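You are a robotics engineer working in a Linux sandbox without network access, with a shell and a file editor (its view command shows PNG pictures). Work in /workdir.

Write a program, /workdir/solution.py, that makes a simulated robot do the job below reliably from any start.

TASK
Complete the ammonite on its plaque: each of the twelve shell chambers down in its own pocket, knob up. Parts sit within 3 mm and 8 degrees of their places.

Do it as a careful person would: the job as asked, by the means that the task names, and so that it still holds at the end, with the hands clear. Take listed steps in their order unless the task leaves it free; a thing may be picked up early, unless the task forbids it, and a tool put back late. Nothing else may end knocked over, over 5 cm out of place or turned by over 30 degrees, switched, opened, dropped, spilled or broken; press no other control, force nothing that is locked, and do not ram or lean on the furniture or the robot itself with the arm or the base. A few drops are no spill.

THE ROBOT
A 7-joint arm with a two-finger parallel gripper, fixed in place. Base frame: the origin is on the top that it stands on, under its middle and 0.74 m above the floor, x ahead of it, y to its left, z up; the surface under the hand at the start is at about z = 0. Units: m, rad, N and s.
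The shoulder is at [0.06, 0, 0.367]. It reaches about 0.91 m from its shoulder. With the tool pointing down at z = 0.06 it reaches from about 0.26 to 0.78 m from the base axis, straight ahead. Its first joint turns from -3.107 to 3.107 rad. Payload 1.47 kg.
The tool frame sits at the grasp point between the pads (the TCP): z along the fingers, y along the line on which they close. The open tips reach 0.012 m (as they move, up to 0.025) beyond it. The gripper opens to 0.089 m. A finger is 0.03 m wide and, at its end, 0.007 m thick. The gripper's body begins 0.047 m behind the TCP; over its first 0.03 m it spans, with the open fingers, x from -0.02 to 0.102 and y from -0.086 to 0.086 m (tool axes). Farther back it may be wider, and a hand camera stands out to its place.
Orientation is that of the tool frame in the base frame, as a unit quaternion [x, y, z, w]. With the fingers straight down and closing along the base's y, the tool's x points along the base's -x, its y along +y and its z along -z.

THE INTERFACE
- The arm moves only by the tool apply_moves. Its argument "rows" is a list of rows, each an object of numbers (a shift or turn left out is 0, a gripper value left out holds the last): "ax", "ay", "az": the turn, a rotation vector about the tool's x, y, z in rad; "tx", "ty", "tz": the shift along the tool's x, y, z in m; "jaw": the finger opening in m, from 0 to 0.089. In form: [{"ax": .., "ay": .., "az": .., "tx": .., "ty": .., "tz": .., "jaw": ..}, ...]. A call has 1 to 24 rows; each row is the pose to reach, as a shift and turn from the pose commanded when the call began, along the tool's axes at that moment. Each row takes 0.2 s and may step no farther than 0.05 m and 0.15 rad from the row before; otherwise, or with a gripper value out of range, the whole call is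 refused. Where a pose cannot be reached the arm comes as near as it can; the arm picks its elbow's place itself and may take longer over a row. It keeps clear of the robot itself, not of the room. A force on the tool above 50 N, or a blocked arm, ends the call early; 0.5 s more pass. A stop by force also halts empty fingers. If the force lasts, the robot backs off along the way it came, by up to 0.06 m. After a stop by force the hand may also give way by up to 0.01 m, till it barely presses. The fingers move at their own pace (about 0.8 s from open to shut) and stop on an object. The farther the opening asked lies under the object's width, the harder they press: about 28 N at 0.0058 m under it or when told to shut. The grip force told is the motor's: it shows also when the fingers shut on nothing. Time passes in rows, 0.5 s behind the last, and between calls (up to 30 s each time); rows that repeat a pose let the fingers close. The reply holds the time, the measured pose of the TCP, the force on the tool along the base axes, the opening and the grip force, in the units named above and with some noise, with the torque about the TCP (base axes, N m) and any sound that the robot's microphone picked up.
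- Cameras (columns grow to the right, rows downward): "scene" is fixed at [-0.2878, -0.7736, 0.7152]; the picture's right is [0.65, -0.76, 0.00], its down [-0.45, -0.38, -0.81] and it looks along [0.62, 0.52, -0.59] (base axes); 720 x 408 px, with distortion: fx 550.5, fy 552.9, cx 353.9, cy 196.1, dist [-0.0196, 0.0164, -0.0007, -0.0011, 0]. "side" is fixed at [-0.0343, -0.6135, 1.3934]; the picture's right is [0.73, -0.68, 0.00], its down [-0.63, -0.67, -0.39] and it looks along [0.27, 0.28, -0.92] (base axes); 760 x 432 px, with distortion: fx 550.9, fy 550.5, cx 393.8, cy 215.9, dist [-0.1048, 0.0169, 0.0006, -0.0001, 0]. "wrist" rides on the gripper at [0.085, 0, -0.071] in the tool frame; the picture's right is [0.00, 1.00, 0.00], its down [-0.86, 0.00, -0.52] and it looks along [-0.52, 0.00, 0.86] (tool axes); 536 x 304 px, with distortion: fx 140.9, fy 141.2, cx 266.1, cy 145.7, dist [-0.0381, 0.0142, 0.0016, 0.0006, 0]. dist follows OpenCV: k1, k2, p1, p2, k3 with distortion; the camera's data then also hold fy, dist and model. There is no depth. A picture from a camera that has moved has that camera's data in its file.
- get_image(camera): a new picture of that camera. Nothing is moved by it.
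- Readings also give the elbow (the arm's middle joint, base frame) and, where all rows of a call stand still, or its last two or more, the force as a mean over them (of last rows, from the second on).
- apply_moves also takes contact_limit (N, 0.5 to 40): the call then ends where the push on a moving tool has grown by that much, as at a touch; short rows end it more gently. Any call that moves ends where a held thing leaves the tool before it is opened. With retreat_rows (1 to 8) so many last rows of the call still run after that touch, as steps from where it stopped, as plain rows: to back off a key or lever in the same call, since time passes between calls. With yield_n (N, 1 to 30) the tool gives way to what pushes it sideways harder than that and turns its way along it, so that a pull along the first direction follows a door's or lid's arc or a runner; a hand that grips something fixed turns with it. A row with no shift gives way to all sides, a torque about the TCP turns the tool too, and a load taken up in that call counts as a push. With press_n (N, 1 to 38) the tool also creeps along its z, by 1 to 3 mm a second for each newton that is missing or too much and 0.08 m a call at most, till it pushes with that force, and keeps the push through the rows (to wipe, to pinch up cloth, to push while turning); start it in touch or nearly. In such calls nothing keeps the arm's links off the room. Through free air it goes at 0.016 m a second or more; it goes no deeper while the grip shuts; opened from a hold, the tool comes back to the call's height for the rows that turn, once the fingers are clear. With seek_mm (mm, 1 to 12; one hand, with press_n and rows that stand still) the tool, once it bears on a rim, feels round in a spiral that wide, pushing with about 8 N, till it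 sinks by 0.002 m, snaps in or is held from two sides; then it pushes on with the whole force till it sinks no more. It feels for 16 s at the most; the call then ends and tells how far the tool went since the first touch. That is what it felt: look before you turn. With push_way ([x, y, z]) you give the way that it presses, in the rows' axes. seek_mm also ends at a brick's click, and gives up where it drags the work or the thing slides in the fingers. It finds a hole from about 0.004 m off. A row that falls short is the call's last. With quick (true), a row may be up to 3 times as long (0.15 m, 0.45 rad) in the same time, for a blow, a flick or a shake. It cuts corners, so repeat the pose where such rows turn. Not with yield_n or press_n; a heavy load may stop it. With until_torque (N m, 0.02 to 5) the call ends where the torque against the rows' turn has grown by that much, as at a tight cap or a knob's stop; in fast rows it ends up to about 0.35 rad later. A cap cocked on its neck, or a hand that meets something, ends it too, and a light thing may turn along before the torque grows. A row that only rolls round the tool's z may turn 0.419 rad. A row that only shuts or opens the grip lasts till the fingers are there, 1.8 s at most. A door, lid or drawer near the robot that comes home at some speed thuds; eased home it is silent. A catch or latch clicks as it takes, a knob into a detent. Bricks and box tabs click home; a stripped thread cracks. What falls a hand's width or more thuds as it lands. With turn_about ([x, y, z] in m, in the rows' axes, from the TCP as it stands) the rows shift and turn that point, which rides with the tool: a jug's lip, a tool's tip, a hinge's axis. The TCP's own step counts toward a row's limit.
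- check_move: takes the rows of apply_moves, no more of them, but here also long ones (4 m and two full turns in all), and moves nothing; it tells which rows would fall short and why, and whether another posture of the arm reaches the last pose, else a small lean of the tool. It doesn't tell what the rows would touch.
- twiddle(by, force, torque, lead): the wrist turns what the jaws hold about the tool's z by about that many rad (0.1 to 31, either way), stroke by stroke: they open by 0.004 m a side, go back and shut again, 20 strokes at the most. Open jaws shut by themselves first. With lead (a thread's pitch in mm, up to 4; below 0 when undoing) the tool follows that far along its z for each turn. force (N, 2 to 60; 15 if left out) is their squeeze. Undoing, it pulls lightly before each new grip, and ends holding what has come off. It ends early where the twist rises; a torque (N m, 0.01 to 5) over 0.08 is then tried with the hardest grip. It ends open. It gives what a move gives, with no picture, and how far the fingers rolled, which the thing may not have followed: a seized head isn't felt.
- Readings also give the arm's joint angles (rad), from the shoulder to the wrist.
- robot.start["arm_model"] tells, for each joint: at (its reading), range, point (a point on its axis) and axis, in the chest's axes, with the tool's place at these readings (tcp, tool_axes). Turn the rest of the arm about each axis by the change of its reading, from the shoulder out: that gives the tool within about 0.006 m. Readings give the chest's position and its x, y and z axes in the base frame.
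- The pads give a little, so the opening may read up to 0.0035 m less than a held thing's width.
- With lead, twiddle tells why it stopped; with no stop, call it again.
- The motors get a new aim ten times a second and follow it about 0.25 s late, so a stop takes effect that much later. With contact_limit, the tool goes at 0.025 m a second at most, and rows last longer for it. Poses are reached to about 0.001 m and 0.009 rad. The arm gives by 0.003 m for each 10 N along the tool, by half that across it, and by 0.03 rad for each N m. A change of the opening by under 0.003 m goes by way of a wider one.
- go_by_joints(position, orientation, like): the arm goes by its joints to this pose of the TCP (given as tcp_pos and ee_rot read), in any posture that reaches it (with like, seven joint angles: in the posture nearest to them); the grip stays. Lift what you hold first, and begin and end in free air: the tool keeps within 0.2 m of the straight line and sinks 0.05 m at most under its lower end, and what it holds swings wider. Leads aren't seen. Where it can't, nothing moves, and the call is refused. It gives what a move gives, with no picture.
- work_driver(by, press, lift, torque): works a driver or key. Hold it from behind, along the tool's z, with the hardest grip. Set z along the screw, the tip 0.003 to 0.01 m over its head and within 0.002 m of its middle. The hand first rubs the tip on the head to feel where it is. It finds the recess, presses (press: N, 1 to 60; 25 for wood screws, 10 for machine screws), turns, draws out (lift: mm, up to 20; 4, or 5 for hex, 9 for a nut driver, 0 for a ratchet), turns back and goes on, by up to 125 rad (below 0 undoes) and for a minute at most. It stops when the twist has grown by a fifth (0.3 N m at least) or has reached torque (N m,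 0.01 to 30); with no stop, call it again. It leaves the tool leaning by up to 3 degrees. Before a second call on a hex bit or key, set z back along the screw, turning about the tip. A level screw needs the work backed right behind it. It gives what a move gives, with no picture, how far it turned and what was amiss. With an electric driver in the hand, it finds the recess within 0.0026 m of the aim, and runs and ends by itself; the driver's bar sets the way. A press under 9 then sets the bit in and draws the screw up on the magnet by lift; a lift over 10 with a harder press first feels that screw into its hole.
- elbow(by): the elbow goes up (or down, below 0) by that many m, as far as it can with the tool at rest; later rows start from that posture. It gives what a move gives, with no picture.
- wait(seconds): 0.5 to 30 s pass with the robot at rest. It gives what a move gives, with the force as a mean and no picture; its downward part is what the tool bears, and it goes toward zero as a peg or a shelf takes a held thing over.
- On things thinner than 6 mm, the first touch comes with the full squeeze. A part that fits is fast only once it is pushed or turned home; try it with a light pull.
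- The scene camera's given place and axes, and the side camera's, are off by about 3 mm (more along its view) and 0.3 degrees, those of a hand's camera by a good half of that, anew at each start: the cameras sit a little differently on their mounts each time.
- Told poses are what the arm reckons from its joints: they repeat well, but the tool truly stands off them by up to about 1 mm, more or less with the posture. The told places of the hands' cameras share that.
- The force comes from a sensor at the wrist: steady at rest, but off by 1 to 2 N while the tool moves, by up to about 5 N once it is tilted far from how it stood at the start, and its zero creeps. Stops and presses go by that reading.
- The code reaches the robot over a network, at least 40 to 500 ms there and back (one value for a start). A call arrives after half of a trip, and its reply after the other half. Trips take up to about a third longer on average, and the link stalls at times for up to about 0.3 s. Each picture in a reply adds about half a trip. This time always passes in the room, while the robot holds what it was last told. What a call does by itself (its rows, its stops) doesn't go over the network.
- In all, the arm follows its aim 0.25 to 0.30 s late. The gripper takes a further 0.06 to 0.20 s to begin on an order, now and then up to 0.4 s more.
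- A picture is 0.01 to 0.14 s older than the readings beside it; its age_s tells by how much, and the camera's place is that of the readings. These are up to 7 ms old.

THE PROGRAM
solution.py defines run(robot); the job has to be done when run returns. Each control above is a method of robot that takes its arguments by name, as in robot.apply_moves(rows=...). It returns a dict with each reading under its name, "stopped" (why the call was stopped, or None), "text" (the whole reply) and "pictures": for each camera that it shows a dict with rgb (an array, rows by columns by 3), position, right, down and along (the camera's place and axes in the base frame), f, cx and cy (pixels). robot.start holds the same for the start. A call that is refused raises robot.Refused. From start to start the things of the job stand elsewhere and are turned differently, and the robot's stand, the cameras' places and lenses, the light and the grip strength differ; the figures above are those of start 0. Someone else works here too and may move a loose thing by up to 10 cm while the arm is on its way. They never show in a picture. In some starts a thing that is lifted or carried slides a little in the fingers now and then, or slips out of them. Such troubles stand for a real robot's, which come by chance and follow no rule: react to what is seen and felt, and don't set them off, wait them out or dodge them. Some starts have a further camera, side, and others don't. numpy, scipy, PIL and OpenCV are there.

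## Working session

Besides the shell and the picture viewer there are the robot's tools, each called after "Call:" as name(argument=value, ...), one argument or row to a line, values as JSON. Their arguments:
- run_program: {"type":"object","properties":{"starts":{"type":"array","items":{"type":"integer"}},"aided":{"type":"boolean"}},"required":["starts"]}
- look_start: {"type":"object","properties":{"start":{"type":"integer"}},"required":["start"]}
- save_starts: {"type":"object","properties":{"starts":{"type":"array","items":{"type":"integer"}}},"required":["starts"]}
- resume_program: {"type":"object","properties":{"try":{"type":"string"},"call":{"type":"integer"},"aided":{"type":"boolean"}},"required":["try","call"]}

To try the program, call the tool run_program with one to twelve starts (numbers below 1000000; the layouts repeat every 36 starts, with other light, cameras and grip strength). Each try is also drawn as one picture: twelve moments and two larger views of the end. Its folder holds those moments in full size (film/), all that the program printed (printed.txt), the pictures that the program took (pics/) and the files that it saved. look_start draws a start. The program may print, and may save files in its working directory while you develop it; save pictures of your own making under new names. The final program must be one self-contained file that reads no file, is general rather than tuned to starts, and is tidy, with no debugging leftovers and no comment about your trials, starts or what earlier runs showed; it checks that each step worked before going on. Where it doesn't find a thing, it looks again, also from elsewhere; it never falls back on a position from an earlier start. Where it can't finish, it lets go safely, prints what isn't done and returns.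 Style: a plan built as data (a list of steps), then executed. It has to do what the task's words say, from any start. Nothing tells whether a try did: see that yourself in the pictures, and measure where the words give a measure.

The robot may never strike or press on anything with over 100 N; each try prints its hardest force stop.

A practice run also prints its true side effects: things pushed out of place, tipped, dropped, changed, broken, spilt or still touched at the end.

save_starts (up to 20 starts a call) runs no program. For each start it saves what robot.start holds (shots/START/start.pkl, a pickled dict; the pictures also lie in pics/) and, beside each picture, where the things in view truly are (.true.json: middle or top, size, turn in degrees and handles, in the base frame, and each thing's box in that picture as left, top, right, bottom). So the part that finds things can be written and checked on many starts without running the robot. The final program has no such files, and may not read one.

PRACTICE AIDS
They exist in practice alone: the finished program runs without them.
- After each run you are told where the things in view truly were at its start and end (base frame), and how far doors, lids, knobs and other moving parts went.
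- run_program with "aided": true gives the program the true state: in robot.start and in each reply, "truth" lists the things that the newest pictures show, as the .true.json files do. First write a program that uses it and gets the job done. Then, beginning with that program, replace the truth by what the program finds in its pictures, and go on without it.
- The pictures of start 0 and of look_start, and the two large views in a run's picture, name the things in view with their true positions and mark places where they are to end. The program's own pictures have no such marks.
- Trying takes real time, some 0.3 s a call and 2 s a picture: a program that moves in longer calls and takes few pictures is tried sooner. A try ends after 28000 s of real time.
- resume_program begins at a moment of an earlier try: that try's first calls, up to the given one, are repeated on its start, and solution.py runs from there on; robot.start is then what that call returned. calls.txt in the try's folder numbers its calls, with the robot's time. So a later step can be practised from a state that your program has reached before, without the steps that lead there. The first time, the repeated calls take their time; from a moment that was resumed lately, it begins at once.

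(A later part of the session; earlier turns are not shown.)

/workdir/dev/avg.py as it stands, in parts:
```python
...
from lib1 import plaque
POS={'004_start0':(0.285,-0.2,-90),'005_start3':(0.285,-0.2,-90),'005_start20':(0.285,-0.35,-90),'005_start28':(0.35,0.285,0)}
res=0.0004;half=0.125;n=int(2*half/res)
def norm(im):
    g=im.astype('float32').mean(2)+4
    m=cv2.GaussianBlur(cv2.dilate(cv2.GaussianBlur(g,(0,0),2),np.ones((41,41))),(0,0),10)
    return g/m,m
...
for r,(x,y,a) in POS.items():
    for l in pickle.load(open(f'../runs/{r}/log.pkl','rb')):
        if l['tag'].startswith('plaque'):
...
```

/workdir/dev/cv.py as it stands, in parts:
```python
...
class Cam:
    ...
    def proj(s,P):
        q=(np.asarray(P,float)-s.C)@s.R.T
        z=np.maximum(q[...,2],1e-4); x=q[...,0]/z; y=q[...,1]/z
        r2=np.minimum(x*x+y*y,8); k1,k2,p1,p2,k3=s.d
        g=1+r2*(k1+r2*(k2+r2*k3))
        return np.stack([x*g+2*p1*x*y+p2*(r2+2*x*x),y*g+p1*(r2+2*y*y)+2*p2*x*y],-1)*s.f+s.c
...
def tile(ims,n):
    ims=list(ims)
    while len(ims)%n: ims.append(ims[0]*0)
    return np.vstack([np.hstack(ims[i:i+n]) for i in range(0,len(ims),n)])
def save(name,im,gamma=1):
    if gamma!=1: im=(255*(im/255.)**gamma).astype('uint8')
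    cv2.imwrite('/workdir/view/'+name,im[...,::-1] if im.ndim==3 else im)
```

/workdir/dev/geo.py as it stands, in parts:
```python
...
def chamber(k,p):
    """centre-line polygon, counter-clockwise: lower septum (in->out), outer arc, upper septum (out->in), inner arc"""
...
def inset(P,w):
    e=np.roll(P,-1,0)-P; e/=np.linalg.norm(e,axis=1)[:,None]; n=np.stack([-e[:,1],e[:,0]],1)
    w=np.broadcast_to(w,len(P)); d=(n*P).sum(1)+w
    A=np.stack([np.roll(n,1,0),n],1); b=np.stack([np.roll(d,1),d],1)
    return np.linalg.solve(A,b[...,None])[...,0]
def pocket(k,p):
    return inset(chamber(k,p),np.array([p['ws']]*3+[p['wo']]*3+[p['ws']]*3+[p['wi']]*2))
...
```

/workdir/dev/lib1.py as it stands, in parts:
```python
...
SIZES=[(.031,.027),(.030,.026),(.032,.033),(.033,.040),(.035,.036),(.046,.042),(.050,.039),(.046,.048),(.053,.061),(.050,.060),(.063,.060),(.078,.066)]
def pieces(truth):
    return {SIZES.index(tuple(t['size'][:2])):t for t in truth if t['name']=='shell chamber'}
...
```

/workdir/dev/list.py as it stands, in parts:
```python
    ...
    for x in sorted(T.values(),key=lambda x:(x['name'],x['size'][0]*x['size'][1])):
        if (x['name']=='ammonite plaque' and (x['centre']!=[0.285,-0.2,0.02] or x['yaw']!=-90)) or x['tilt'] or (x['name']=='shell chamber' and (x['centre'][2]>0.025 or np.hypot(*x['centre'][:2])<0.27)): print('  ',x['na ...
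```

View /workdir/view/fing.png

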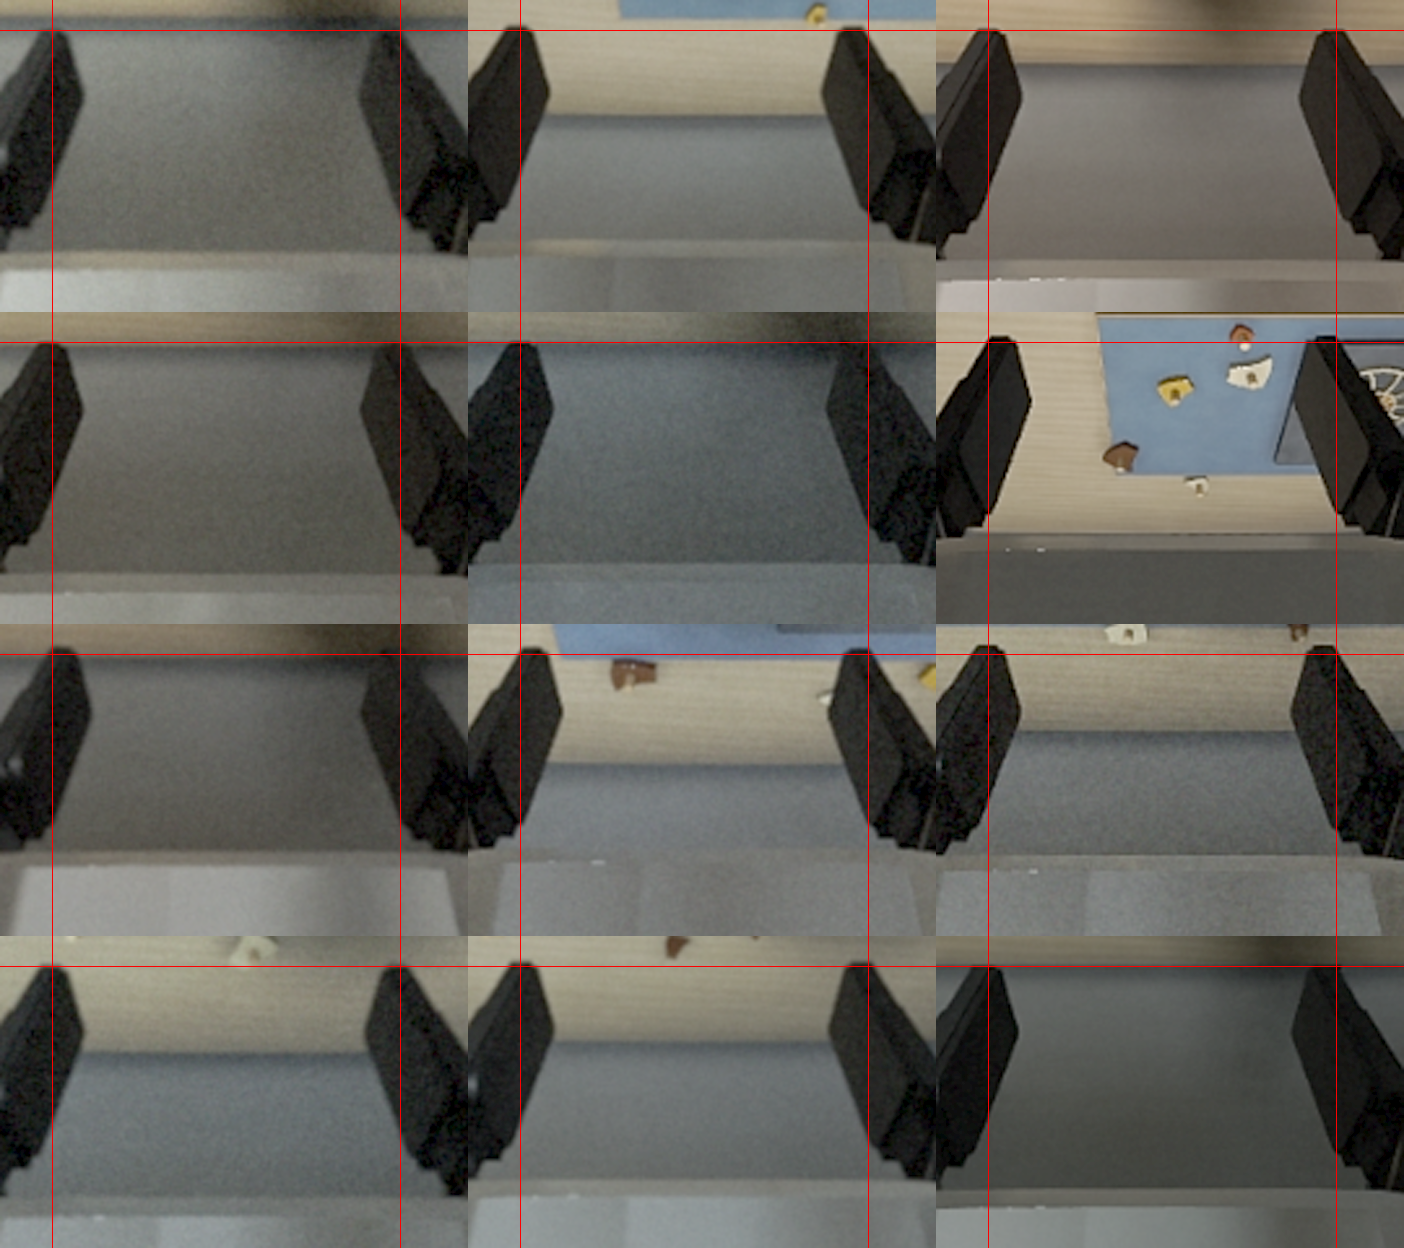

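```bash
cd /workdir/dev; cat > ba.py <<'E'
from cv import *; from geo import *
import sys
from scipy.ndimage import map_coordinates
np.set_printoptions(linewidth=200,suppress=True)
POS={'004_start0':(0.285,-0.2,-90),'005_start3':(0.285,-0.2,-90),'005_start20':(0.285,-0.35,-90),'005_start28':(0.35,0.285,0)}
GAM=float(sys.argv[1])
views=[]
for si,(r,(x,y,a)) in enumerate(POS.items()):
    ms=[]
    for l in pickle.load(open(f'../runs/{r}/log.pkl','rb')):
        if l['tag'].startswith('plaque') or l['tag']=='survey':
            c=Cam(l['pic']); R=Rot.from_quat(l['read']['ee_rot']).as_matrix()
            ms.append(R.T@(c.C-l['read']['tcp_pos'])*1000)
            c.g=cv2.GaussianBlur(((c.rgb.astype('float32')/255)**GAM).mean(2),(0,0),0.5); c.C0=c.C.copy(); c.R0=c.R.copy(); c.si=si
            c.M=Rot.from_euler('z',a,degrees=True).as_matrix(); c.o=np.array([x,y,0.031]); c.tag=l['tag']; c.T=R
            views.append(c)
    print(r,np.mean(ms,0),np.std(ms,0))
p=pickle.load(open('p0.pkl','rb')); keys=list(p)
ns=len(POS); nv=len(views); nk=len(keys)
x=np.concatenate([[p[k] for k in keys],np.zeros(ns*7+nv*6+1)])
sig=np.concatenate([np.full(nk,1.),np.tile([.002,.002,.002,.003,.003,.003,1],ns),np.tile([.0005]*3+[.001]*3,nv),[0.0005]])
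ts=np.array([.3,.5,.7])
def model(x):
    p=dict(zip(keys,x)); P=np.array([pocket(k,p) for k in range(12)]); e=np.roll(P,-1,1)-P
    n=np.stack([-e[...,1],e[...,0]],-1)/np.linalg.norm(e,axis=-1)[...,None]
    Q=(P[:,:,None]+ts[:,None]*e[:,:,None]).reshape(-1,2); N=np.repeat(n[:,:,None],len(ts),2).reshape(-1,2); E=np.stack([N[:,1],-N[:,0]],1)
    return np.c_[Q,np.full(len(Q),x[-1])],np.c_[N,0*N[:,0]],np.c_[E,0*N[:,0]]
def project(i,x,Q):
    c=views[i]; m=x[nk+c.si*7:][:7]; v=x[nk+ns*7+i*6:][:6]
    c.C=c.C0+c.T@m[:3]+v[:3]; c.R=c.R0@Rot.from_rotvec(c.T@m[3:6]+v[3:]).as_matrix().T
    return c.proj(Q@c.M.T+c.o)
for L in [3,2.5,2,1.5,1.5,1.5]:
    Q,N,E=model(x); H=np.diag(1/sig**2); g=-H@np.where(np.arange(len(x))<nk,0,x); st=[]; RES=np.full((nv,len(Q)),np.nan)
    dQ=[(model(x+np.eye(len(x))[j]*1e-6)[0]-Q)/1e-6 for j in list(range(nk))+[len(x)-1]]
    for i,c in enumerate(views):
        uv=project(i,x,Q); t=project(i,x,Q+1e-4*E)-uv; t/=np.linalg.norm(t,axis=1)[:,None]; n=np.stack([-t[:,1],t[:,0]],1)
        dn=((project(i,x,Q+1e-4*N)-uv)*n).sum(1)/0.1; n*=np.sign(dn)[:,None]; sc=np.abs(dn)
        b=x[nk+c.si*7+6]; s=np.arange(-L-.5,L+.51,0.1)+b
        S=uv[:,None]+s[:,None]*n[:,None]; v=sum(map_coordinates(c.g,[S[...,1]+a*t[:,1:],S[...,0]+a*t[:,:1]],order=3,mode='nearest') for a in(-.7,.7))/2
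        gr=v[:,:-10]-v[:,10:]; j=gr.argmax(1); off=s[5:-5][j]-b
        ok=(uv[:,0]>5)&(uv[:,0]<530)&(uv[:,1]>4)&(uv[:,1]<160)&(j>0)&(j<gr.shape[1]-1)&(sc>0.8)&(v.max(1)>0.2**GAM)&(v.max(1)<0.93**GAM)
        if ok.sum()<10: continue
        J=np.zeros((len(Q),len(x)))
        for jj,d in zip(list(range(nk))+[len(x)-1],dQ): J[:,jj]=((project(i,x,Q+d*1e-6)-uv)*n).sum(1)/1e-6
        for jj in [*range(nk+c.si*7,nk+c.si*7+6),*range(nk+ns*7+i*6,nk+ns*7+i*6+6)]:
            y=x.copy(); y[jj]+=1e-6; J[:,jj]=((project(i,y,Q)-uv)*n).sum(1)/1e-6
        J[:,nk+c.si*7+6]=1
        w=ok/(1+(off/(L*0.25))**2)/0.3**2
        H+=J.T@(J*w[:,None]); g+=J.T@(w*off); st.append(off[ok]); RES[i,ok]=off[ok]/sc[ok]
    x=x+np.linalg.solve(H,g); st=np.concatenate(st); print(L,len(st),st.std(),1.48*np.median(np.abs(st)))
p=dict(zip(keys,x)); print({k:round(float(v),5) for k,v in p.items()},np.degrees([p['th0'],p['dth']]),p['g']**(2*np.pi/p['dth']),1/p['r0'],'dz',x[-1])
print(np.round(x[nk:nk+ns*7].reshape(ns,7)*([1000]*6+[1]),2))
V=x[nk+ns*7:-1].reshape(nv,6)*1000
if len(sys.argv)>2:
  for c,v in zip(views,V): print(c.si,c.tag,np.round(v,2))
print(V.std(0))
print(np.round(np.nanmedian(RES,0).reshape(12,11,3).mean(2),2))
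for k in range(12): print(k,np.round(np.ptp(pocket(k,p),axis=0)*1000,1),end='')
pickle.dump((p,x[nk:nk+ns*7].reshape(ns,7)),open(f'p1_{GAM}.pkl','wb'))
E
python3 ba.py 1 v; python3 ba.py 2.2
```

```text
004_start0 [ 85.26057614   0.20784156 -71.08916854] [0.6080759  0.94973862 0.27596558]
005_start3 [ 85.36948946   0.16132408 -70.93586455] [0.62844144 0.5449175  0.20122178]
005_start20 [ 84.94256353  -0.05191959 -70.86532788] [0.59326024 0.45412517 0.07295883]
005_start28 [ 85.25586904  -0.07160622 -70.97170002] [0.56119759 0.58583742 0.1800731 ]
3 7347 1.374061295384485 1.6279999999999968
2.5 8019 0.2701809317415493 0.148000000000004
2 8113 0.14224982940758957 0.14799999999999686
1.5 8193 0.1379358317038284 0.1479999999999975
1.5 8193 0.13823770646578512 0.1479999999999975
1.5 8195 0.13815559807261446 0.1479999999999975
{'cx': 0.02076, 'cy': -0.01787, 'th0': 2.20091, 'dth': 0.57597, 'R0': 0.052, 'g': 1.07502, 'r0': 0.4525, 'r1': 0.63, 'r2': 0.81141, 'd0': -0.00023, 'd1': -0.06613, 'd2': -0.06581, 'ao': 1.00084, 'ai': 0.999, 'ws': 0.00187, 'wo': 0.00188, 'wi': 0.002} [126.10305495  33.00060403] 2.2014827956262133 2.209941314953654 dz 3.682382140142972e-06
[[ 0.78  0.98  1.71  1.32 -2.45 -1.78  0.42]
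 [-0.69  1.46  2.73  1.15 -3.43  0.37  0.2 ]
 [-0.62  1.9  -2.59 -1.26  0.18 -2.18  0.42]
 [ 1.14  1.11 -1.58  2.37 -1.77 -1.91  0.14]]
0 plaque [-0.42 -0.71 -0.01 -0.92  0.05  0.16]
0 plaque [-0.13 -1.08 -0.15 -0.72  0.74 -0.12]
0 plaque [-0.13 -0.96 -0.16 -0.49  0.48  1.06]
0 plaque [ 0.09 -0.89  0.03 -0.47  0.47  0.26]
0 plaque [-0.11 -1.07  0.11 -0.65  0.34  0.67]
0 plaque [-0.18 -1.08  0.06 -0.8   0.78  0.36]
0 plaque [-0.42 -0.66  0.08 -0.59  0.29 -0.26]
0 plaque [-0.51 -0.53  0.15 -0.54  0.79 -0.03]
0 plaque [-0.41 -0.28  0.05 -0.32  0.27 -0.26]
0 plaque [ 0.07 -0.39  0.07 -1.01  0.29  0.08]
0 plaque_close [-0.12 -0.47  0.12 -0.08  0.35 -0.5 ]
0 plaque_close [-0.37 -0.43 -0.   -0.28  0.08 -0.11]
0 plaque_close [-0.12 -0.77 -0.    0.91  0.74 -0.48]
0 plaque_close [-0.2  -0.25 -0.08 -1.8  -0.18 -0.23]
0 plaque_close [-0.29 -0.53  0.01 -0.31  0.09 -0.09]
0 plaque_close [-0.29 -0.82 -0.12  0.4   0.14  0.15]
0 plaque_close [ 0.   -0.51 -0.01 -0.96 -0.39 -0.39]
0 plaque_close [-0.15 -0.7  -0.14 -0.03  0.12  0.14]
0 plaque_close [-0.3  -0.57 -0.11 -0.12  0.18 -0.2 ]
1 survey [0. 0. 0. 0. 0. 0.]
1 survey [ 1.11  0.23 -0.12  0.51 -0.89  0.46]
1 survey [ 1.2   0.29 -0.04  0.22 -1.13  0.05]
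1 survey [0. 0. 0. 0. 0. 0.]
1 plaque [ 0.94 -0.34 -0.33  0.21 -0.63  0.14]
1 plaque [ 1.18 -0.49  0.14 -0.61 -0.95 -0.3 ]
1 plaque [ 1.49 -0.5   0.01  0.13 -1.47 -0.33]
1 plaque [ 1.53 -0.43  0.06  0.32 -1.17 -0.68]
1 plaque [ 1.33 -0.08  0.17 -0.16 -0.8   0.06]
1 plaque [ 1.    0.03 -0.06  0.44 -0.99  0.55]
2 survey [-0.36  0.03 -0.17  0.19  0.4  -0.45]
2 survey [-0.65  0.29 -0.04  0.33  0.62 -0.38]
2 survey [-0.58  0.77  0.11  0.69  0.56  0.06]
2 plaque [-0.83  0.58  0.03  0.27  1.1   0.44]
2 plaque [-0.8   1.1   0.02  0.47  0.5   0.11]
2 plaque [-0.93  1.23  0.06  0.99  0.94  0.32]
2 plaque [-1.12  1.08 -0.11  0.64  0.73 -0.11]
2 plaque [-1.25  0.91  0.18  0.05  1.29 -0.49]
2 plaque [-0.97  0.52  0.08  0.16  0.97  0.74]
3 survey [0. 0. 0. 0. 0. 0.]
3 survey [-0.67 -0.05  0.34 -0.26  0.31 -0.06]
3 survey [-0.88  0.14  0.09  0.01  0.68 -0.56]
3 plaque [-0.9   0.31 -0.08 -0.11  0.67  0.17]
3 plaque [-0.91  0.41 -0.08  0.21  0.08  0.11]
3 plaque [-0.92  0.56  0.02 -0.16  0.76  0.21]
3 plaque [-1.25  0.31 -0.05 -0.03  0.56  0.25]
3 plaque [-1.06 -0.01 -0.07 -0.56  0.35 -0.25]
3 plaque [-0.89  0.01 -0.06 -0.52  0.21  0.36]
[0.7420576  0.59494166 0.11270689 0.53554997 0.63571829 0.35888979]
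[[ 0.    0.    0.    0.    0.   -0.04 -0.04  0.    0.    0.    0.  ]
 [ 0.    0.    0.   -0.05  0.   -0.01 -0.03  0.    0.    0.   -0.01]
 [ 0.    0.    0.03 -0.05 -0.02  0.    0.03  0.    0.01  0.   -0.01]
 [ 0.01  0.    0.05  0.02  0.04  0.01  0.03  0.    0.06  0.   -0.07]
 [ 0.   -0.01  0.01  0.03  0.08  0.06  0.15 -0.07  0.03  0.06  0.  ]
 [ 0.    0.    0.09  0.03  0.04  0.06  0.14 -0.03 -0.02  0.09  0.  ]
 [ 0.    0.    0.04  0.02  0.05 -0.01  0.11  0.02 -0.06  0.01  0.  ]
 [-0.06  0.    0.11  0.01  0.03 -0.02  0.12  0.    0.    0.01  0.  ]
 [ 0.    0.    0.04  0.03  0.04 -0.04  0.07  0.03  0.    0.    0.02]
 [-0.02  0.    0.03 -0.03  0.01  0.    0.03  0.    0.    0.    0.  ]
 [-0.03 -0.05  0.   -0.01 -0.   -0.01 -0.04 -0.02 -0.02 -0.03 -0.02]
 [-0.07 -0.08 -0.01 -0.02 -0.05 -0.03 -0.04 -0.02 -0.02  0.04 -0.03]]
0 [32.7 28. ]1 [30.9 27.4]2 [33.4 34.8]3 [34.3 41.8]4 [36.8 36.9]5 [47.2 43.4]6 [51.7 40.5]7 [47.  49.2]8 [54.8 62.2]9 [51.5 61.7]10 [64.4 61.6]11 [79.4 67.3]004_start0 [ 85.26057614   0.20784156 -71.08916854] [0.6080759  0.94973862 0.27596558]
005_start3 [ 85.36948946   0.16132408 -70.93586455] [0.62844144 0.5449175  0.20122178]
005_start20 [ 84.94256353  -0.05191959 -70.86532788] [0.59326024 0.45412517 0.07295883]
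005_start28 [ 85.25586904  -0.07160622 -70.97170002] [0.56119759 0.58583742 0.1800731 ]
3 7350 1.3890027548789197 1.628000000000006
2.5 8060 0.2768401347279176 0.14800000000000407
2 8105 0.12839560232423244 0.14799999999999686
1.5 8137 0.126044184421187 0.1479999999999975
1.5 8138 0.12618437285161682 0.1479999999999975
1.5 8136 0.12590296201983572 0.1479999999999975
{'cx': 0.02078, 'cy': -0.01787, 'th0': 2.20064, 'dth': 0.57597, 'R0': 0.05202, 'g': 1.07494, 'r0': 0.45282, 'r1': 0.62948, 'r2': 0.80982, 'd0': -0.00024, 'd1': -0.06578, 'd2': -0.06564, 'ao': 1.00081, 'ai': 0.99999, 'ws': 0.00181, 'wo': 0.00182, 'wi': 0.00188} [126.08734919  33.00088925] 2.199681482529286 2.208373029879232 dz 2.9114129763262956e-05
[[ 0.65  1.02  1.83  1.51 -1.52 -1.72  0.02]
 [-0.77  1.53  2.8   1.48 -2.96  0.31 -0.03]
 [-0.75  2.01 -2.43 -0.79  0.94 -2.15  0.  ]
 [ 1.12  1.08 -1.52  2.2  -1.69 -1.99 -0.05]]
[0.74798072 0.60031464 0.11752506 0.43389828 0.61241666 0.36433466]
[[ 0.    0.    0.    0.04  0.05 -0.03  0.    0.    0.    0.    0.  ]
 [ 0.   -0.01  0.    0.   -0.01  0.   -0.03 -0.01 -0.02  0.    0.02]
 [ 0.    0.    0.   -0.02 -0.01 -0.02  0.01  0.    0.    0.    0.  ]
 [ 0.    0.   -0.01  0.02 -0.   -0.01  0.    0.    0.   -0.01  0.  ]
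 [ 0.    0.02  0.01  0.01  0.03  0.    0.    0.    0.04  0.02  0.  ]
 [ 0.    0.    0.06  0.    0.07  0.01  0.01  0.02  0.    0.02  0.  ]
 [ 0.    0.03  0.    0.02  0.04 -0.03  0.    0.02 -0.02  0.    0.  ]
 [ 0.    0.    0.02 -0.04 -0.01 -0.03  0.01  0.    0.    0.01  0.  ]
 [ 0.01  0.    0.    0.    0.01 -0.04  0.    0.    0.    0.04  0.  ]
 [ 0.    0.   -0.02  0.02  0.02 -0.    0.    0.    0.    0.    0.01]
 [ 0.    0.   -0.01  0.03  0.01  0.   -0.04  0.   -0.03  0.    0.  ]
 [-0.03 -0.01 -0.02 -0.    0.   -0.03 -0.02 -0.01  0.    0.    0.  ]]
0 [33.  28.2]1 [31.1 27.6]2 [33.6 35. ]3 [34.5 42. ]4 [37.  37.1]5 [47.4 43.6]6 [51.8 40.7]7 [47.1 49.4]8 [55.  62.4]9 [51.7 61.9]10 [64.6 61.7]11 [79.6 67.4]
```

```bash
cd /workdir/dev; cat > m2.py <<'E'
from cv import *
np.set_printoptions(linewidth=200,suppress=True,precision=2)
for r in ['004_start0','005_start3']:
    for l in pickle.load(open(f'../runs/{r}/log.pkl','rb'))[:24]:
        if l['cam']=='wrist':
            c=Cam(l['pic']); R=Rot.from_quat(l['read']['ee_rot']).as_matrix()
            M=Rot.from_euler('xyz',[-31.13,0,90],degrees=True).as_matrix(); Rc=c.R.T@M.T
            e=c.C-Rc@[0.085,0,-0.071]-l['read']['tcp_pos']
            print(l['tag'],np.array(l['read']['tcp_pos']),'cam-read',e*1000,'tool',R.T@e*1000,'rot',Rot.from_matrix(Rc@R.T).as_rotvec()*1000, 'read-cmd',(l['read']['tcp_pos']-l['cmd'][0])*1000 if 'cmd' in l else '',Rot.from_matrix(R@l['cmd'][1].T).as_rotvec()*1000 if 'cmd' in l else '')
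E
python3 m2.py
```

```text
closed [ 0.02 -0.5   0.4 ] cam-read [-0.55  1.08  0.02] tool [ 1.18  0.28 -0.03] rot [0.35 0.65 0.5 ] read-cmd  
plaque [ 0.24 -0.19  0.1 ] cam-read [-0.27  0.99 -0.01] tool [-0.81 -0.63  0.01] rot [ 0.53 -1.94 -0.32] read-cmd  
plaque [ 0.24 -0.22  0.1 ] cam-read [-0.52  1.5   0.18] tool [-0.28 -1.56 -0.18] rot [-1.04  0.63 -0.85] read-cmd  
plaque [ 0.26 -0.26  0.1 ] cam-read [-0.51  0.99  0.42] tool [ 0.52 -0.99 -0.42] rot [-2.22 -0.48  0.04] read-cmd  
plaque [ 0.29 -0.26  0.1 ] cam-read [-0.48  1.23  0.08] tool [ 1.3  -0.24 -0.08] rot [-1.41 -0.89 -4.44] read-cmd  
plaque [ 0.26 -0.26  0.1 ] cam-read [-0.46  1.16 -0.28] tool [ 0.68 -1.04  0.28] rot [-0.25 -0.39  1.76] read-cmd  
plaque [ 0.23 -0.22  0.1 ] cam-read [-0.15  1.   -0.1 ] tool [ 0.   -1.01  0.1 ] rot [0.53 0.94 2.72] read-cmd  
plaque [ 0.25 -0.19  0.1 ] cam-read [-0.29  0.67 -0.06] tool [-0.64 -0.36  0.05] rot [ 1.53 -1.29  4.36] read-cmd  
plaque [ 0.28 -0.17  0.1 ] cam-read [-0.43  0.84 -0.24] tool [-0.89  0.32  0.24] rot [ 0.69 -1.3   3.99] read-cmd  
plaque [ 0.32 -0.18  0.1 ] cam-read [-0.4   0.79  0.06] tool [-0.37  0.8  -0.06] rot [-0.54  1.6   0.56] read-cmd  
plaque [ 0.33 -0.21  0.1 ] cam-read [-0.87  1.36  0.13] tool [ 0.73  1.44 -0.13] rot [-0.22 -1.31  2.44] read-cmd  
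plaque_close [ 0.29 -0.22  0.05] cam-read [-0.19  0.85  0.21] tool [ 0.1   0.87 -0.21] rot [-2.11 -1.11  0.29] read-cmd  
plaque_close [ 0.35 -0.21  0.05] cam-read [-0.28  0.54  0.41] tool [ 0.23  0.57 -0.41] rot [-2.41 -3.22  0.5 ] read-cmd  
plaque_close [ 0.35 -0.15  0.06] cam-read [-0.4   0.46 -0.21] tool [0.35 0.5  0.2 ] rot [ 1.73 -0.79  0.48] read-cmd  
plaque_close [ 0.35 -0.27  0.05] cam-read [-0.78  0.97  0.31] tool [ 0.68  1.04 -0.31] rot [-4.01 -1.3  -1.63] read-cmd  
plaque_close [ 0.39 -0.21  0.05] cam-read [-0.48  0.75  0.91] tool [ 0.41  0.8  -0.91] rot [-0.08 -1.1  -1.75] read-cmd  
plaque_close [ 0.4  -0.15  0.05] cam-read [-0.51  0.77  0.09] tool [ 0.43  0.82 -0.09] rot [1.85 1.29 0.46] read-cmd  
plaque_close [ 0.4  -0.27  0.05] cam-read [-0.91  1.14  0.59] tool [ 0.79  1.23 -0.58] rot [-4.33 -1.   -1.71] read-cmd  
plaque_close [ 0.43 -0.15  0.06] cam-read [-0.68  0.57 -0.08] tool [0.62 0.64 0.08] rot [ 2.13 -1.03  0.26] read-cmd  
survey [0.31 0.17 0.2 ] cam-read [-0.94 -0.06 -0.23] tool [0.47 0.82 0.23] rot [-1.17  1.27  0.98] read-cmd [-0.44 -0.08 -0.1 ] [-1.7  -1.06  2.88]
survey [ 0.33 -0.08  0.2 ] cam-read [-0.92  0.13  0.09] tool [ 0.87  0.33 -0.08] rot [-2.25  1.94  0.34] read-cmd [-0.34 -0.72 -0.4 ] [5.75 2.64 0.28]
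survey [ 0.33 -0.33  0.2 ] cam-read [-0.97  0.33  0.08] tool [ 1.02 -0.05 -0.08] rot [-1.76 -0.32  1.07] read-cmd [-0.21 -0.61 -0.3 ] [ 4.68  3.17 -3.19]
survey [ 0.33 -0.56  0.2 ] cam-read [-0.97  0.19 -0.36] tool [ 0.9  -0.41  0.36] rot [-0.72 -1.22 -0.36] read-cmd [-0.16 -0.23 -0.4 ] [3.14 3.19 3.99]
plaque [ 0.34 -0.22  0.1 ] cam-read [-1.01  0.46  0.19] tool [ 1.09  0.19 -0.19] rot [-2.05  0.32 -0.68] read-cmd [-0.62 -0.21 -0.2 ] [-0.25 -1.98  2.14]
plaque [ 0.32 -0.15  0.1 ] cam-read [-0.9   0.11 -0.07] tool [0.41 0.81 0.08] rot [-0.27 -0.07 -0.25] read-cmd [ 0.15 -0.31 -0.3 ] [-5.41  1.66  3.1 ]
plaque [ 0.26 -0.15  0.1 ] cam-read [-0.87 -0.   -0.  ] tool [-0.34  0.8   0.  ] rot [-0.71  1.36  0.68] read-cmd [-0.07 -0.63 -0.5 ] [-1.67  1.1   1.88]
plaque [ 0.23 -0.18  0.1 ] cam-read [-0.95 -0.23 -0.11] tool [-0.85  0.48  0.11] rot [-0.44  1.34  0.01] read-cmd [-0.27  0.41  0.  ] [-4.23 -1.44 -2.99]
plaque [ 0.24 -0.24  0.1 ] cam-read [-0.97  0.24  0.01] tool [-0.56 -0.83 -0.01] rot [-1.23  2.48 -0.96] read-cmd [ 0.53 -0.3   0.1 ] [ 2.58 -1.15  0.03]
plaque [ 0.3  -0.26  0.1 ] cam-read [-0.86  0.28  0.01] tool [ 0.5  -0.76 -0.01] rot [-1.    1.6   0.64] read-cmd [-0.23 -0.68  0.3 ] [ 2.8   0.38 -2.19]
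piece [0.26 0.21 0.08] cam-read [-1.26 -0.12 -0.1 ] tool [0.64 1.09 0.1 ] rot [-0.47  0.28  1.06] read-cmd [ 0.29 -0.13  0.3 ] [0.62 2.76 1.85]
piece [0.4  0.06 0.07] cam-read [-1.06  0.1  -0.6 ] tool [0.9  0.57 0.6 ] rot [-2.4   1.09 -0.59] read-cmd [-0.36 -0.46 -0.8 ] [1.47 2.42 4.43]
piece [0.37 0.13 0.07] cam-read [-1.04 -0.2  -0.15] tool [0.19 1.04 0.15] rot [-1.32  0.24  1.16] read-cmd [ 0.21 -0.79  0.  ] [ 4.25 -1.39 -4.14]
piece [0.28 0.11 0.07] cam-read [-0.68  0.1  -0.24] tool [-0.62  0.31  0.24] rot [-0.63 -0.14 -0.2 ] read-cmd [-0.5  -0.29 -0.2 ] [-3.82  1.18  1.11]
piece [0.41 0.09 0.07] cam-read [-0.8  -0.19  0.3 ] tool [-0.42  0.7  -0.3 ] rot [-0.12 -0.22 -1.55] read-cmd [ 0.12 -0.13 -0.8 ] [-2.91  3.4  -1.63]
piece [0.5  0.09 0.07] cam-read [-0.99 -0.06 -0.4 ] tool [0.23 0.96 0.4 ] rot [-0.08  0.92  0.86] read-cmd [-0.16 -0.71 -0.1 ] [ 3.06  2.57 -1.35]
piece [0.51 0.02 0.07] cam-read [-0.96  0.4   0.01] tool [ 0.78  0.69 -0.  ] rot [-3.34  0.22  2.9 ] read-cmd [-0.06 -0.67 -0.6 ] [ 5.57  2.99 -2.74]
piece [ 0.43 -0.01  0.07] cam-read [-0.95 -0.18  0.03] tool [-0.29  0.92 -0.03] rot [-1.85 -0.05 -0.01] read-cmd [-0.3  -0.33 -0.2 ] [-2.74 -0.69 -3.1 ]
piece [ 0.52 -0.04  0.07] cam-read [-1.34 -0.08 -0.14] tool [0.66 1.16 0.14] rot [-0.95  0.27  0.91] read-cmd [-0.02  0.28 -0.1 ] [ 0.63  2.76 -3.26]
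piece [ 0.51 -0.11  0.07] cam-read [-1.15 -0.21 -0.35] tool [ 1.16 -0.13  0.35] rot [-0.96  0.5   1.76] read-cmd [ 0.07  0.03 -0.2 ] [-2.   -0.07  0.84]
piece [ 0.51 -0.3   0.07] cam-read [-1.06  0.09 -0.1 ] tool [ 1.04 -0.22  0.11] rot [-1.79 -1.08  0.89] read-cmd [ 0.33 -0.09 -0.2 ] [ 0.57  3.96 -3.62]
piece [ 0.54 -0.24  0.07] cam-read [-1.05 -0.29 -0.22] tool [0.97 0.49 0.22] rot [-1.97  1.38  0.63] read-cmd [-0.33  0.1  -1.  ] [-2.59  1.14 -4.41]
```

```bash
cd /workdir/dev; cat > bap.py <<'E'
from cv import *; from geo import *
from lib1 import pieces
from scipy.ndimage import map_coordinates
from scipy.optimize import least_squares
np.set_printoptions(linewidth=200,suppress=True,precision=2)
p,mounts=pickle.load(open('p1_2.2.pkl','rb'))
CH=[chamber(k,p) for k in range(12)]
def centroid(P):
    Q=np.roll(P,-1,0); a=P[:,0]*Q[:,1]-P[:,1]*Q[:,0]; return ((P+Q)*a[:,None]).sum(0)/3/a.sum()
ts=np.array([.3,.5,.7]); ang=np.arange(24)*np.pi/12
def mdl(k,x):
    w,h,kx,ky,kr,kh=x[6:12]
    P0=inset(CH[k],0.0026); c=(P0.max(0)+P0.min(0))/2
    P=inset(CH[k],w)-c; e=np.roll(P,-1,0)-P; e1=e/np.linalg.norm(e,axis=1)[:,None]
    Q=(P[:,None]+ts[:,None]*e[:,None]).reshape(-1,2); E=np.repeat(e1,3,0); K=centroid(P0)-c+[kx,ky]
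    Q=np.r_[np.c_[Q,np.full(len(Q),h)],np.c_[K[0]+kr*np.cos(ang),K[1]+kr*np.sin(ang),np.full(24,kh)]]
    E=np.r_[np.c_[E,0*E[:,0]],np.c_[-np.sin(ang),np.cos(ang),0*ang]]
    return Q,E,K
out=[]
for si,r in [(1,'005_start3'),(2,'005_start20'),(3,'005_start28')]:
    L=[l for l in pickle.load(open(f'../runs/{r}/log.pkl','rb')) if l['tag']=='piece']
    for k in range(12):
        ls=[l for l in L if l['k']==k and k in pieces(l['truth'])]
        if len(ls)<3: continue
        t=pieces(ls[-1]['truth'])[k]; ls=[l for l in ls if pieces(l['truth'])[k]['centre']==t['centre']]
        if t['tilt'] or len(ls)<3: continue
        cs=[]
        for l in ls:
            c=Cam(l['pic']); T=c.R.T@Rot.from_euler('xyz',[-31.13,0,90],degrees=True).as_matrix().T; m=mounts[si]
            c.C=np.array(l['read']['tcp_pos'])+T@([0.085,0,-0.071]+m[:3]); c.R=c.R@Rot.from_rotvec(T@m[3:6]).as_matrix().T
            c.g=cv2.GaussianBlur((c.rgb.astype('float32')/255)**2.2,(0,0),0.5); cs.append(c)
        x=np.array([*t['centre'][:2],t['foot_top_z'][0],np.radians(t['yaw']),0,0,0.0026,0.009,0,0,0.006,0.029]+[0]*6,float)
        def W(x,Q,i): return Q@Rot.from_euler('z',x[3]).as_matrix().T+x[:3]+np.array([*x[12+2*i:14+2*i],0])
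        x0=x.copy(); sig=np.array([1,1,1e-6,1,1e-6,1e-6,1,1,1,1,1,1]+[0.0002]*6)
        for Lr in [4,3,2,2,1.5,1.5]:
            Q,E,K=mdl(k,x); obs=[]
            for i,c in enumerate(cs):
                uv=c.proj(W(x,Q,i)); tt=c.proj(W(x,Q+1e-4*E,i))-uv; tt/=np.linalg.norm(tt,axis=1)[:,None]; n=np.stack([-tt[:,1],tt[:,0]],1)
                cl=(c.C-x[:3])@Rot.from_euler('z',x[3]).as_matrix(); N=np.c_[E[:,1],-E[:,0]]
                d=cl-Q; ok=((d[:,:2]*N).sum(1)/d[:,2]<0.0)
                for z in np.linspace(0.009,0.029,6):
                    q=Q+d*((z-Q[:,2])/d[:,2])[:,None]; ok[:33]&=np.hypot(*(q[:33,:2]-K).T)>0.0075
                s=np.arange(-Lr-.5,Lr+.51,0.1); S=uv[:,None]+s[:,None]*n[:,None]
                v=np.stack([sum(map_coordinates(c.g[...,ch],[S[...,1]+a*tt[:,1:],S[...,0]+a*tt[:,:1]],order=3,mode='nearest') for a in(-.7,.7)) for ch in range(3)],-1)
                gr=np.linalg.norm((v[:,:-10]-v[:,10:])/(v.mean(1,keepdims=True)+.003),axis=-1); j=gr.argmax(1)
                ok&=(j>0)&(j<gr.shape[1]-1)&(uv[:,1]>4)&(gr.max(1)>0.25)&(v.max((1,2))<1.7)
                obs.append((ok,uv+s[5:-5][j][:,None]*n,n))
            def f(x):
                Q=mdl(k,x)[0]
                return np.concatenate([((c.proj(W(x,Q,i))-o[1])*o[2]).sum(1)[o[0]]/0.2 for i,(c,o) in enumerate(zip(cs,obs))]+[(x-x0)/sig])
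            rr=least_squares(f,x,loss='soft_l1',x_scale=0.001); x=rr.x
        th=p['th0']+(k+.5)*p['dth']; kl=Rot.from_euler('z',-th).as_matrix()[:2,:2]@x[8:10]
        print(r,k,'dxy',(x-x0)[:2]*1000,'dyaw %.2f'%np.degrees(x[3]-x0[3]),'w,h,kx,ky,kr,kh',x[6:12]*1000,'kloc',kl*1000,len(rr.fun),'%.2f'%(np.median(np.abs(rr.fun))*0.2*1.48))
        out.append(x[6:12]*1000)
print(np.median(out,0))
from lib1 import SIZES
for w in (0.0024,0.0025,0.0026,0.0027,0.0028): print(w,np.round(np.mean([np.ptp(inset(CH[k],w),axis=0)-SIZES[k] for k in range(12)],0)*1000,2),np.max([np.abs(np.ptp(inset(CH[k],w),axis=0)-SIZES[k]) for k in range(12)])*1000)
E
python3 bap.py
```

```text
005_start3 6 dxy [-1.1   0.67] dyaw 0.47 w,h,kx,ky,kr,kh [ 1.22  7.53 -1.45  0.69  5.37 30.04] kloc [-1.6   0.17] 125 0.15
005_start3 7 dxy [-1.48  0.56] dyaw 0.01 w,h,kx,ky,kr,kh [ 2.85 10.24  0.32 -0.34  5.37 27.7 ] kloc [ 0.23 -0.41] 116 0.22
005_start3 9 dxy [-1.14  0.27] dyaw 0.32 w,h,kx,ky,kr,kh [ 2.81 11.11 -0.76 -0.44  5.41 27.93] kloc [-0.57  0.67] 109 0.14
005_start3 10 dxy [-0.7   0.52] dyaw -0.67 w,h,kx,ky,kr,kh [ 3.13 11.87 -1.37  0.62  5.3  30.38] kloc [1.1  1.03] 127 0.21
005_start20 0 dxy [-0.76 -0.19] dyaw -3.58 w,h,kx,ky,kr,kh [ 2.53  7.91  2.57  0.12  7.22 17.6 ] kloc [-1.97 -1.65] 81 0.37
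005_start20 1 dxy [ 0.39 -0.1 ] dyaw -0.92 w,h,kx,ky,kr,kh [ 2.56  9.54  0.13 -0.34  4.68 29.95] kloc [-0.15  0.32] 102 0.15
005_start20 3 dxy [-0.57 -0.42] dyaw -0.18 w,h,kx,ky,kr,kh [ 2.4   9.33  0.    0.96  5.34 28.88] kloc [-0.84 -0.45] 112 0.17
005_start20 4 dxy [ 0.78 -0.61] dyaw -1.01 w,h,kx,ky,kr,kh [ 2.6   9.7   1.34  0.07  5.22 28.07] kloc [0.04 1.34] 103 0.15
005_start20 6 dxy [ 0.17 -0.39] dyaw 0.95 w,h,kx,ky,kr,kh [ 2.73 10.65  0.1   0.32  5.55 26.59] kloc [-0.01  0.33] 117 0.27
005_start20 8 dxy [-0.65  1.59] dyaw 0.80 w,h,kx,ky,kr,kh [ 2.12 14.4  -1.15 -0.84  5.02 32.5 ] kloc [-1.4   0.26] 128 0.30
005_start20 9 dxy [-0.55 -0.47] dyaw -0.28 w,h,kx,ky,kr,kh [  2.58   9.72   0.2   -2.16   7.09 -30.5 ] kloc [-2.09 -0.59] 111 0.17
005_start20 10 dxy [ 0.33 -0.98] dyaw 0.95 w,h,kx,ky,kr,kh [ 2.36  9.46 -0.67 -0.68  5.17 28.17] kloc [-0.37  0.88] 94 0.26
005_start28 2 dxy [-0.38  1.16] dyaw 3.95 w,h,kx,ky,kr,kh [ 1.55  9.72  1.94  0.14  5.23 32.11] kloc [-1.77  0.81] 107 0.17
005_start28 5 dxy [ 0.33 -0.23] dyaw -0.09 w,h,kx,ky,kr,kh [ 2.58 10.39 -0.23  0.11  5.63 31.4 ] kloc [-0.23 -0.12] 94 0.14
005_start28 6 dxy [-1.66  0.91] dyaw 0.13 w,h,kx,ky,kr,kh [ 0.68  3.98  0.07 -1.74  5.49 27.48] kloc [ 0.64 -1.61] 132 0.20
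005_start28 8 dxy [-0.45  0.27] dyaw 0.05 w,h,kx,ky,kr,kh [ 3.11 14.97  1.09 -0.43  5.66 26.58] kloc [ 0.44 -1.08] 87 0.15
005_start28 9 dxy [-0.19  0.12] dyaw 0.34 w,h,kx,ky,kr,kh [ 3.1  12.51 -0.26 -0.01  5.95 27.94] kloc [-0.06  0.25] 102 0.12
005_start28 10 dxy [0.18 0.32] dyaw -0.68 w,h,kx,ky,kr,kh [ 2.78 11.53 -0.51 -0.12  5.42 28.6 ] kloc [0.09 0.52] 126 0.17
[ 2.58  9.98  0.04 -0.06  5.39 28.12]
0.0024 [0.07 0.08] 0.5275651854375757
0.0025 [-0.19 -0.19] 0.6656164334031058
0.0026 [-0.46 -0.45] 0.9663185031322657
0.0027 [-0.73 -0.71] 1.267020572861398
0.0028 [-0.99 -0.97] 1.5677226425905577
```

```bash
cd /workdir/dev; cat > ba2.py <<'E'
import sys; sys.argv=['x','2.2']
exec(open('ba.py').read())
# metric template
res=0.0002; half=0.13; n=int(2*half/res); S=0; W=1e-12
gg=(np.arange(n)+.5)*res-half; X,Y=np.meshgrid(gg,-gg); P=np.stack([X,Y,0*X],-1)
for i,c in enumerate(views):
    if c.tag=='survey': continue
    uv=project(i,x,P).astype('float32'); im=cv2.remap(c.g,uv[...,0],uv[...,1],cv2.INTER_CUBIC)
    m=cv2.GaussianBlur(cv2.dilate(cv2.GaussianBlur(im,(0,0),4),np.ones((71,71))),(0,0),20)+1e-3
    ok=(uv[...,0]>4)&(uv[...,0]<531)&(uv[...,1]>3)&(uv[...,1]<160)
    ok=cv2.GaussianBlur(cv2.erode(ok.astype('float32'),np.ones((41,41))),(0,0),10)
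    w=ok*np.minimum(m,0.25)*(m<0.85)*np.exp(-np.clip(uv[...,1],0,300)/50)*(0.1/(c.C[2]-0.03))**2
    S=S+w*im/m; W=W+w
np.save('T2.npy',(S/W).astype('float32'))
E
python3 ba2.py >/dev/null; cat > fit2.py <<'E'
from cv import *; from geo import *
from scipy.ndimage import map_coordinates
np.set_printoptions(linewidth=200,suppress=True,precision=2)
T=np.load('T2.npy'); res=0.0002; half=0.13
def px(P): return np.stack([(P[...,0]+half)/res-.5,(half-P[...,1])/res-.5],-1)
def edge(Q,N,L):
    s=np.arange(-L,L,0.00002); uv=px(Q[...,None,:]+s[:,None]*N[...,None,:]); v=map_coordinates(T,[uv[...,1],uv[...,0]],order=3)
    g=-(v[...,30:]-v[...,:-30]); return s[15:-15][g.argmax(-1)]
c=np.array([0.02078,-0.01787]); R=lambda th:0.052*2.2**((th-2.2006)/2/np.pi)
th=np.radians(np.arange(190,570,1.0)); N=np.stack([np.cos(th),np.sin(th)],1)
off=edge(c+(R(th)+0.003)[:,None]*N,N,0.003)*1000+3
for i in range(0,len(th),20): print(int(round(np.degrees(th[i]))),off[i:i+20])
p,_=pickle.load(open('p1_2.2.pkl','rb'))
for k in range(-22,0):
    P=chamber(k,p); e=np.roll(P,-1,0)-P; n=np.stack([-e[:,1],e[:,0]],1)/np.linalg.norm(e,axis=1)[:,None]
    print(k,edge(P+e/2+0.001*n,n,0.0013)*1000+1)
im=np.dstack([np.clip(T,0,1)**.45*250]*3).astype('uint8')
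for k in range(-20,12): cv2.polylines(im,[np.round(px(chamber(k,p))*16).astype('int32')],True,(255,0,0),1,cv2.LINE_AA,4)
save('T.png',im[150:1150])
E
python3 fit2.py
```

```text
190 [2.56 4.38 2.44 3.98 1.48 4.18 3.86 0.3  5.12 3.72 1.76 3.56 1.22 0.96 2.98 2.68 2.74 2.64 2.72 2.72]
210 [2.78 2.9  2.88 2.82 2.76 2.64 2.7  2.64 2.66 2.6  2.76 2.8  2.78 2.78 2.7  2.66 2.7  2.68 2.68 2.66]
230 [2.8  2.88 2.82 2.74 2.68 2.7  2.72 2.72 2.76 2.74 2.82 2.94 2.9  2.86 2.7  2.74 2.7  2.72 2.8  2.84]
250 [2.8  2.92 2.92 2.8  2.68 2.74 2.6  2.56 2.66 2.74 2.74 2.88 2.98 2.78 2.62 2.66 3.06 2.76 2.94 2.78]
270 [2.88 2.72 2.9  2.7  2.8  2.68 2.52 2.66 2.78 2.58 2.68 2.82 2.86 2.86 2.66 2.68 2.66 2.72 2.76 2.86]
290 [2.88 2.86 2.98 2.74 2.7  2.86 2.74 2.66 2.64 2.86 2.78 2.76 2.88 2.72 2.68 2.6  2.64 2.6  2.7  2.66]
310 [2.8  2.8  2.78 2.68 2.64 2.64 2.62 2.64 2.64 2.68 2.76 2.86 2.88 2.8  2.7  2.62 2.62 2.64 2.7  2.72]
330 [2.78 2.78 2.82 2.68 2.58 2.68 2.54 2.68 2.66 2.72 2.82 2.8  2.68 2.64 2.68 2.6  2.58 2.6  2.6  2.78]
350 [2.74 2.88 2.88 2.78 2.68 2.66 2.64 2.7  2.7  2.72 2.78 2.86 2.94 2.76 2.84 2.7  2.72 2.62 2.68 2.8 ]
370 [2.86 2.98 2.94 2.88 2.82 2.68 2.66 2.68 2.66 2.7  2.82 2.94 2.82 2.76 2.66 2.58 2.58 2.56 2.62 2.7 ]
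390 [2.74 2.84 2.78 2.76 2.62 2.66 2.58 2.64 2.5  2.6  2.78 2.84 2.82 2.8  2.58 2.58 2.52 2.6  2.54 2.7 ]
410 [2.7  2.84 2.76 2.7  2.68 2.62 2.54 2.46 2.64 2.72 2.68 2.86 2.9  2.74 2.6  2.58 2.46 2.52 2.4  2.56]
430 [2.72 2.82 2.86 2.72 2.58 2.6  2.54 2.46 2.56 2.6  2.66 2.86 2.78 2.66 2.6  2.46 2.44 2.4  2.48 2.52]
450 [2.6  2.72 2.72 2.66 2.58 2.58 2.46 2.42 2.52 2.56 2.6  2.78 2.76 2.6  2.52 2.34 2.42 2.44 2.52 2.58]
470 [2.68 2.8  2.76 2.6  2.56 2.44 2.42 2.42 2.4  2.6  2.54 2.76 2.7  2.66 2.46 2.38 2.32 2.32 2.46 2.44]
490 [2.62 2.68 2.68 2.58 2.52 2.46 2.44 2.44 2.42 2.58 2.64 2.76 2.82 2.64 2.44 2.4  2.36 2.24 2.42 2.44]
510 [2.54 2.74 2.8  2.66 2.52 2.48 2.32 2.34 2.44 2.52 2.64 2.68 2.72 2.66 2.64 2.5  2.38 2.4  2.36 2.44]
530 [2.56 2.72 2.82 2.72 2.58 2.52 2.32 2.4  2.5  2.42 2.56 2.72 2.72 2.6  2.52 2.32 2.34 2.3  2.34 2.46]
550 [2.72 2.82 2.78 2.6  2.6  2.3  2.34 2.44 2.3  2.46 2.62 2.84 2.94 2.58 4.32 2.2  4.46 1.88 0.3  2.58]
-22 [1.18 0.82 0.64 0.98 1.98 1.98 1.98 0.8  0.   0.22 0.18]
-21 [1.18 0.   1.9  1.92 1.7  1.88 1.98 0.18 1.78 0.   0.  ]
-20 [1.68 1.54 0.34 1.74 1.98 1.48 1.98 0.72 0.   0.   0.  ]
-19 [0.92 0.48 0.34 1.8  1.72 1.18 1.98 0.82 0.92 0.6  0.  ]
-18 [1.98 0.92 1.82 1.76 0.76 1.56 1.28 1.9  1.9  0.9  1.9 ]
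-17 [1.98 0.   1.92 1.22 0.48 1.98 1.98 1.98 1.98 0.76 0.96]
-16 [0.76 0.58 0.56 0.62 0.42 0.52 0.58 0.72 0.82 0.66 0.58]
-15 [0.9  0.9  0.84 0.8  0.76 0.66 0.68 0.74 0.76 0.6  0.68]
-14 [0.9  0.94 0.86 0.84 0.82 0.68 0.76 0.84 0.94 0.6  0.7 ]
-13 [0.9  0.88 0.92 0.82 0.82 0.76 0.66 0.76 0.9  0.84 0.8 ]
-12 [1.02 1.   0.94 0.92 0.84 0.7  0.76 0.9  0.88 0.84 0.96]
-11 [0.96 0.9  0.98 0.78 0.88 0.72 0.94 1.04 0.96 0.92 0.94]
-10 [1.02 0.96 0.92 0.92 0.84 0.74 0.92 1.04 1.04 1.02 0.96]
-9 [1.   0.98 0.98 0.88 0.9  0.86 1.02 0.98 0.98 1.   0.98]
-8 [1.02 1.08 1.   0.9  0.96 1.04 0.94 1.12 1.06 1.02 0.98]
-7 [1.02 1.08 1.02 1.04 1.08 1.02 1.08 1.06 1.3  1.12 1.12]
-6 [1.16 1.1  1.06 1.16 1.06 1.06 1.22 1.22 1.12 1.14 1.16]
-5 [1.04 1.18 1.28 1.18 1.14 1.02 1.16 1.12 1.2  1.2  1.2 ]
-4 [1.28 1.34 1.28 1.26 1.16 1.22 1.22 1.22 1.2  1.26 1.3 ]
-3 [1.28 1.3  1.36 1.32 1.28 1.2  1.2  1.2  1.22 1.3  1.34]
-2 [1.36 1.38 1.26 1.28 1.26 1.32 1.24 1.28 1.22 1.42 1.24]
-1 [1.42 1.34 1.4  1.4  1.36 1.34 1.34 1.34 1.28 1.5  1.48]
```

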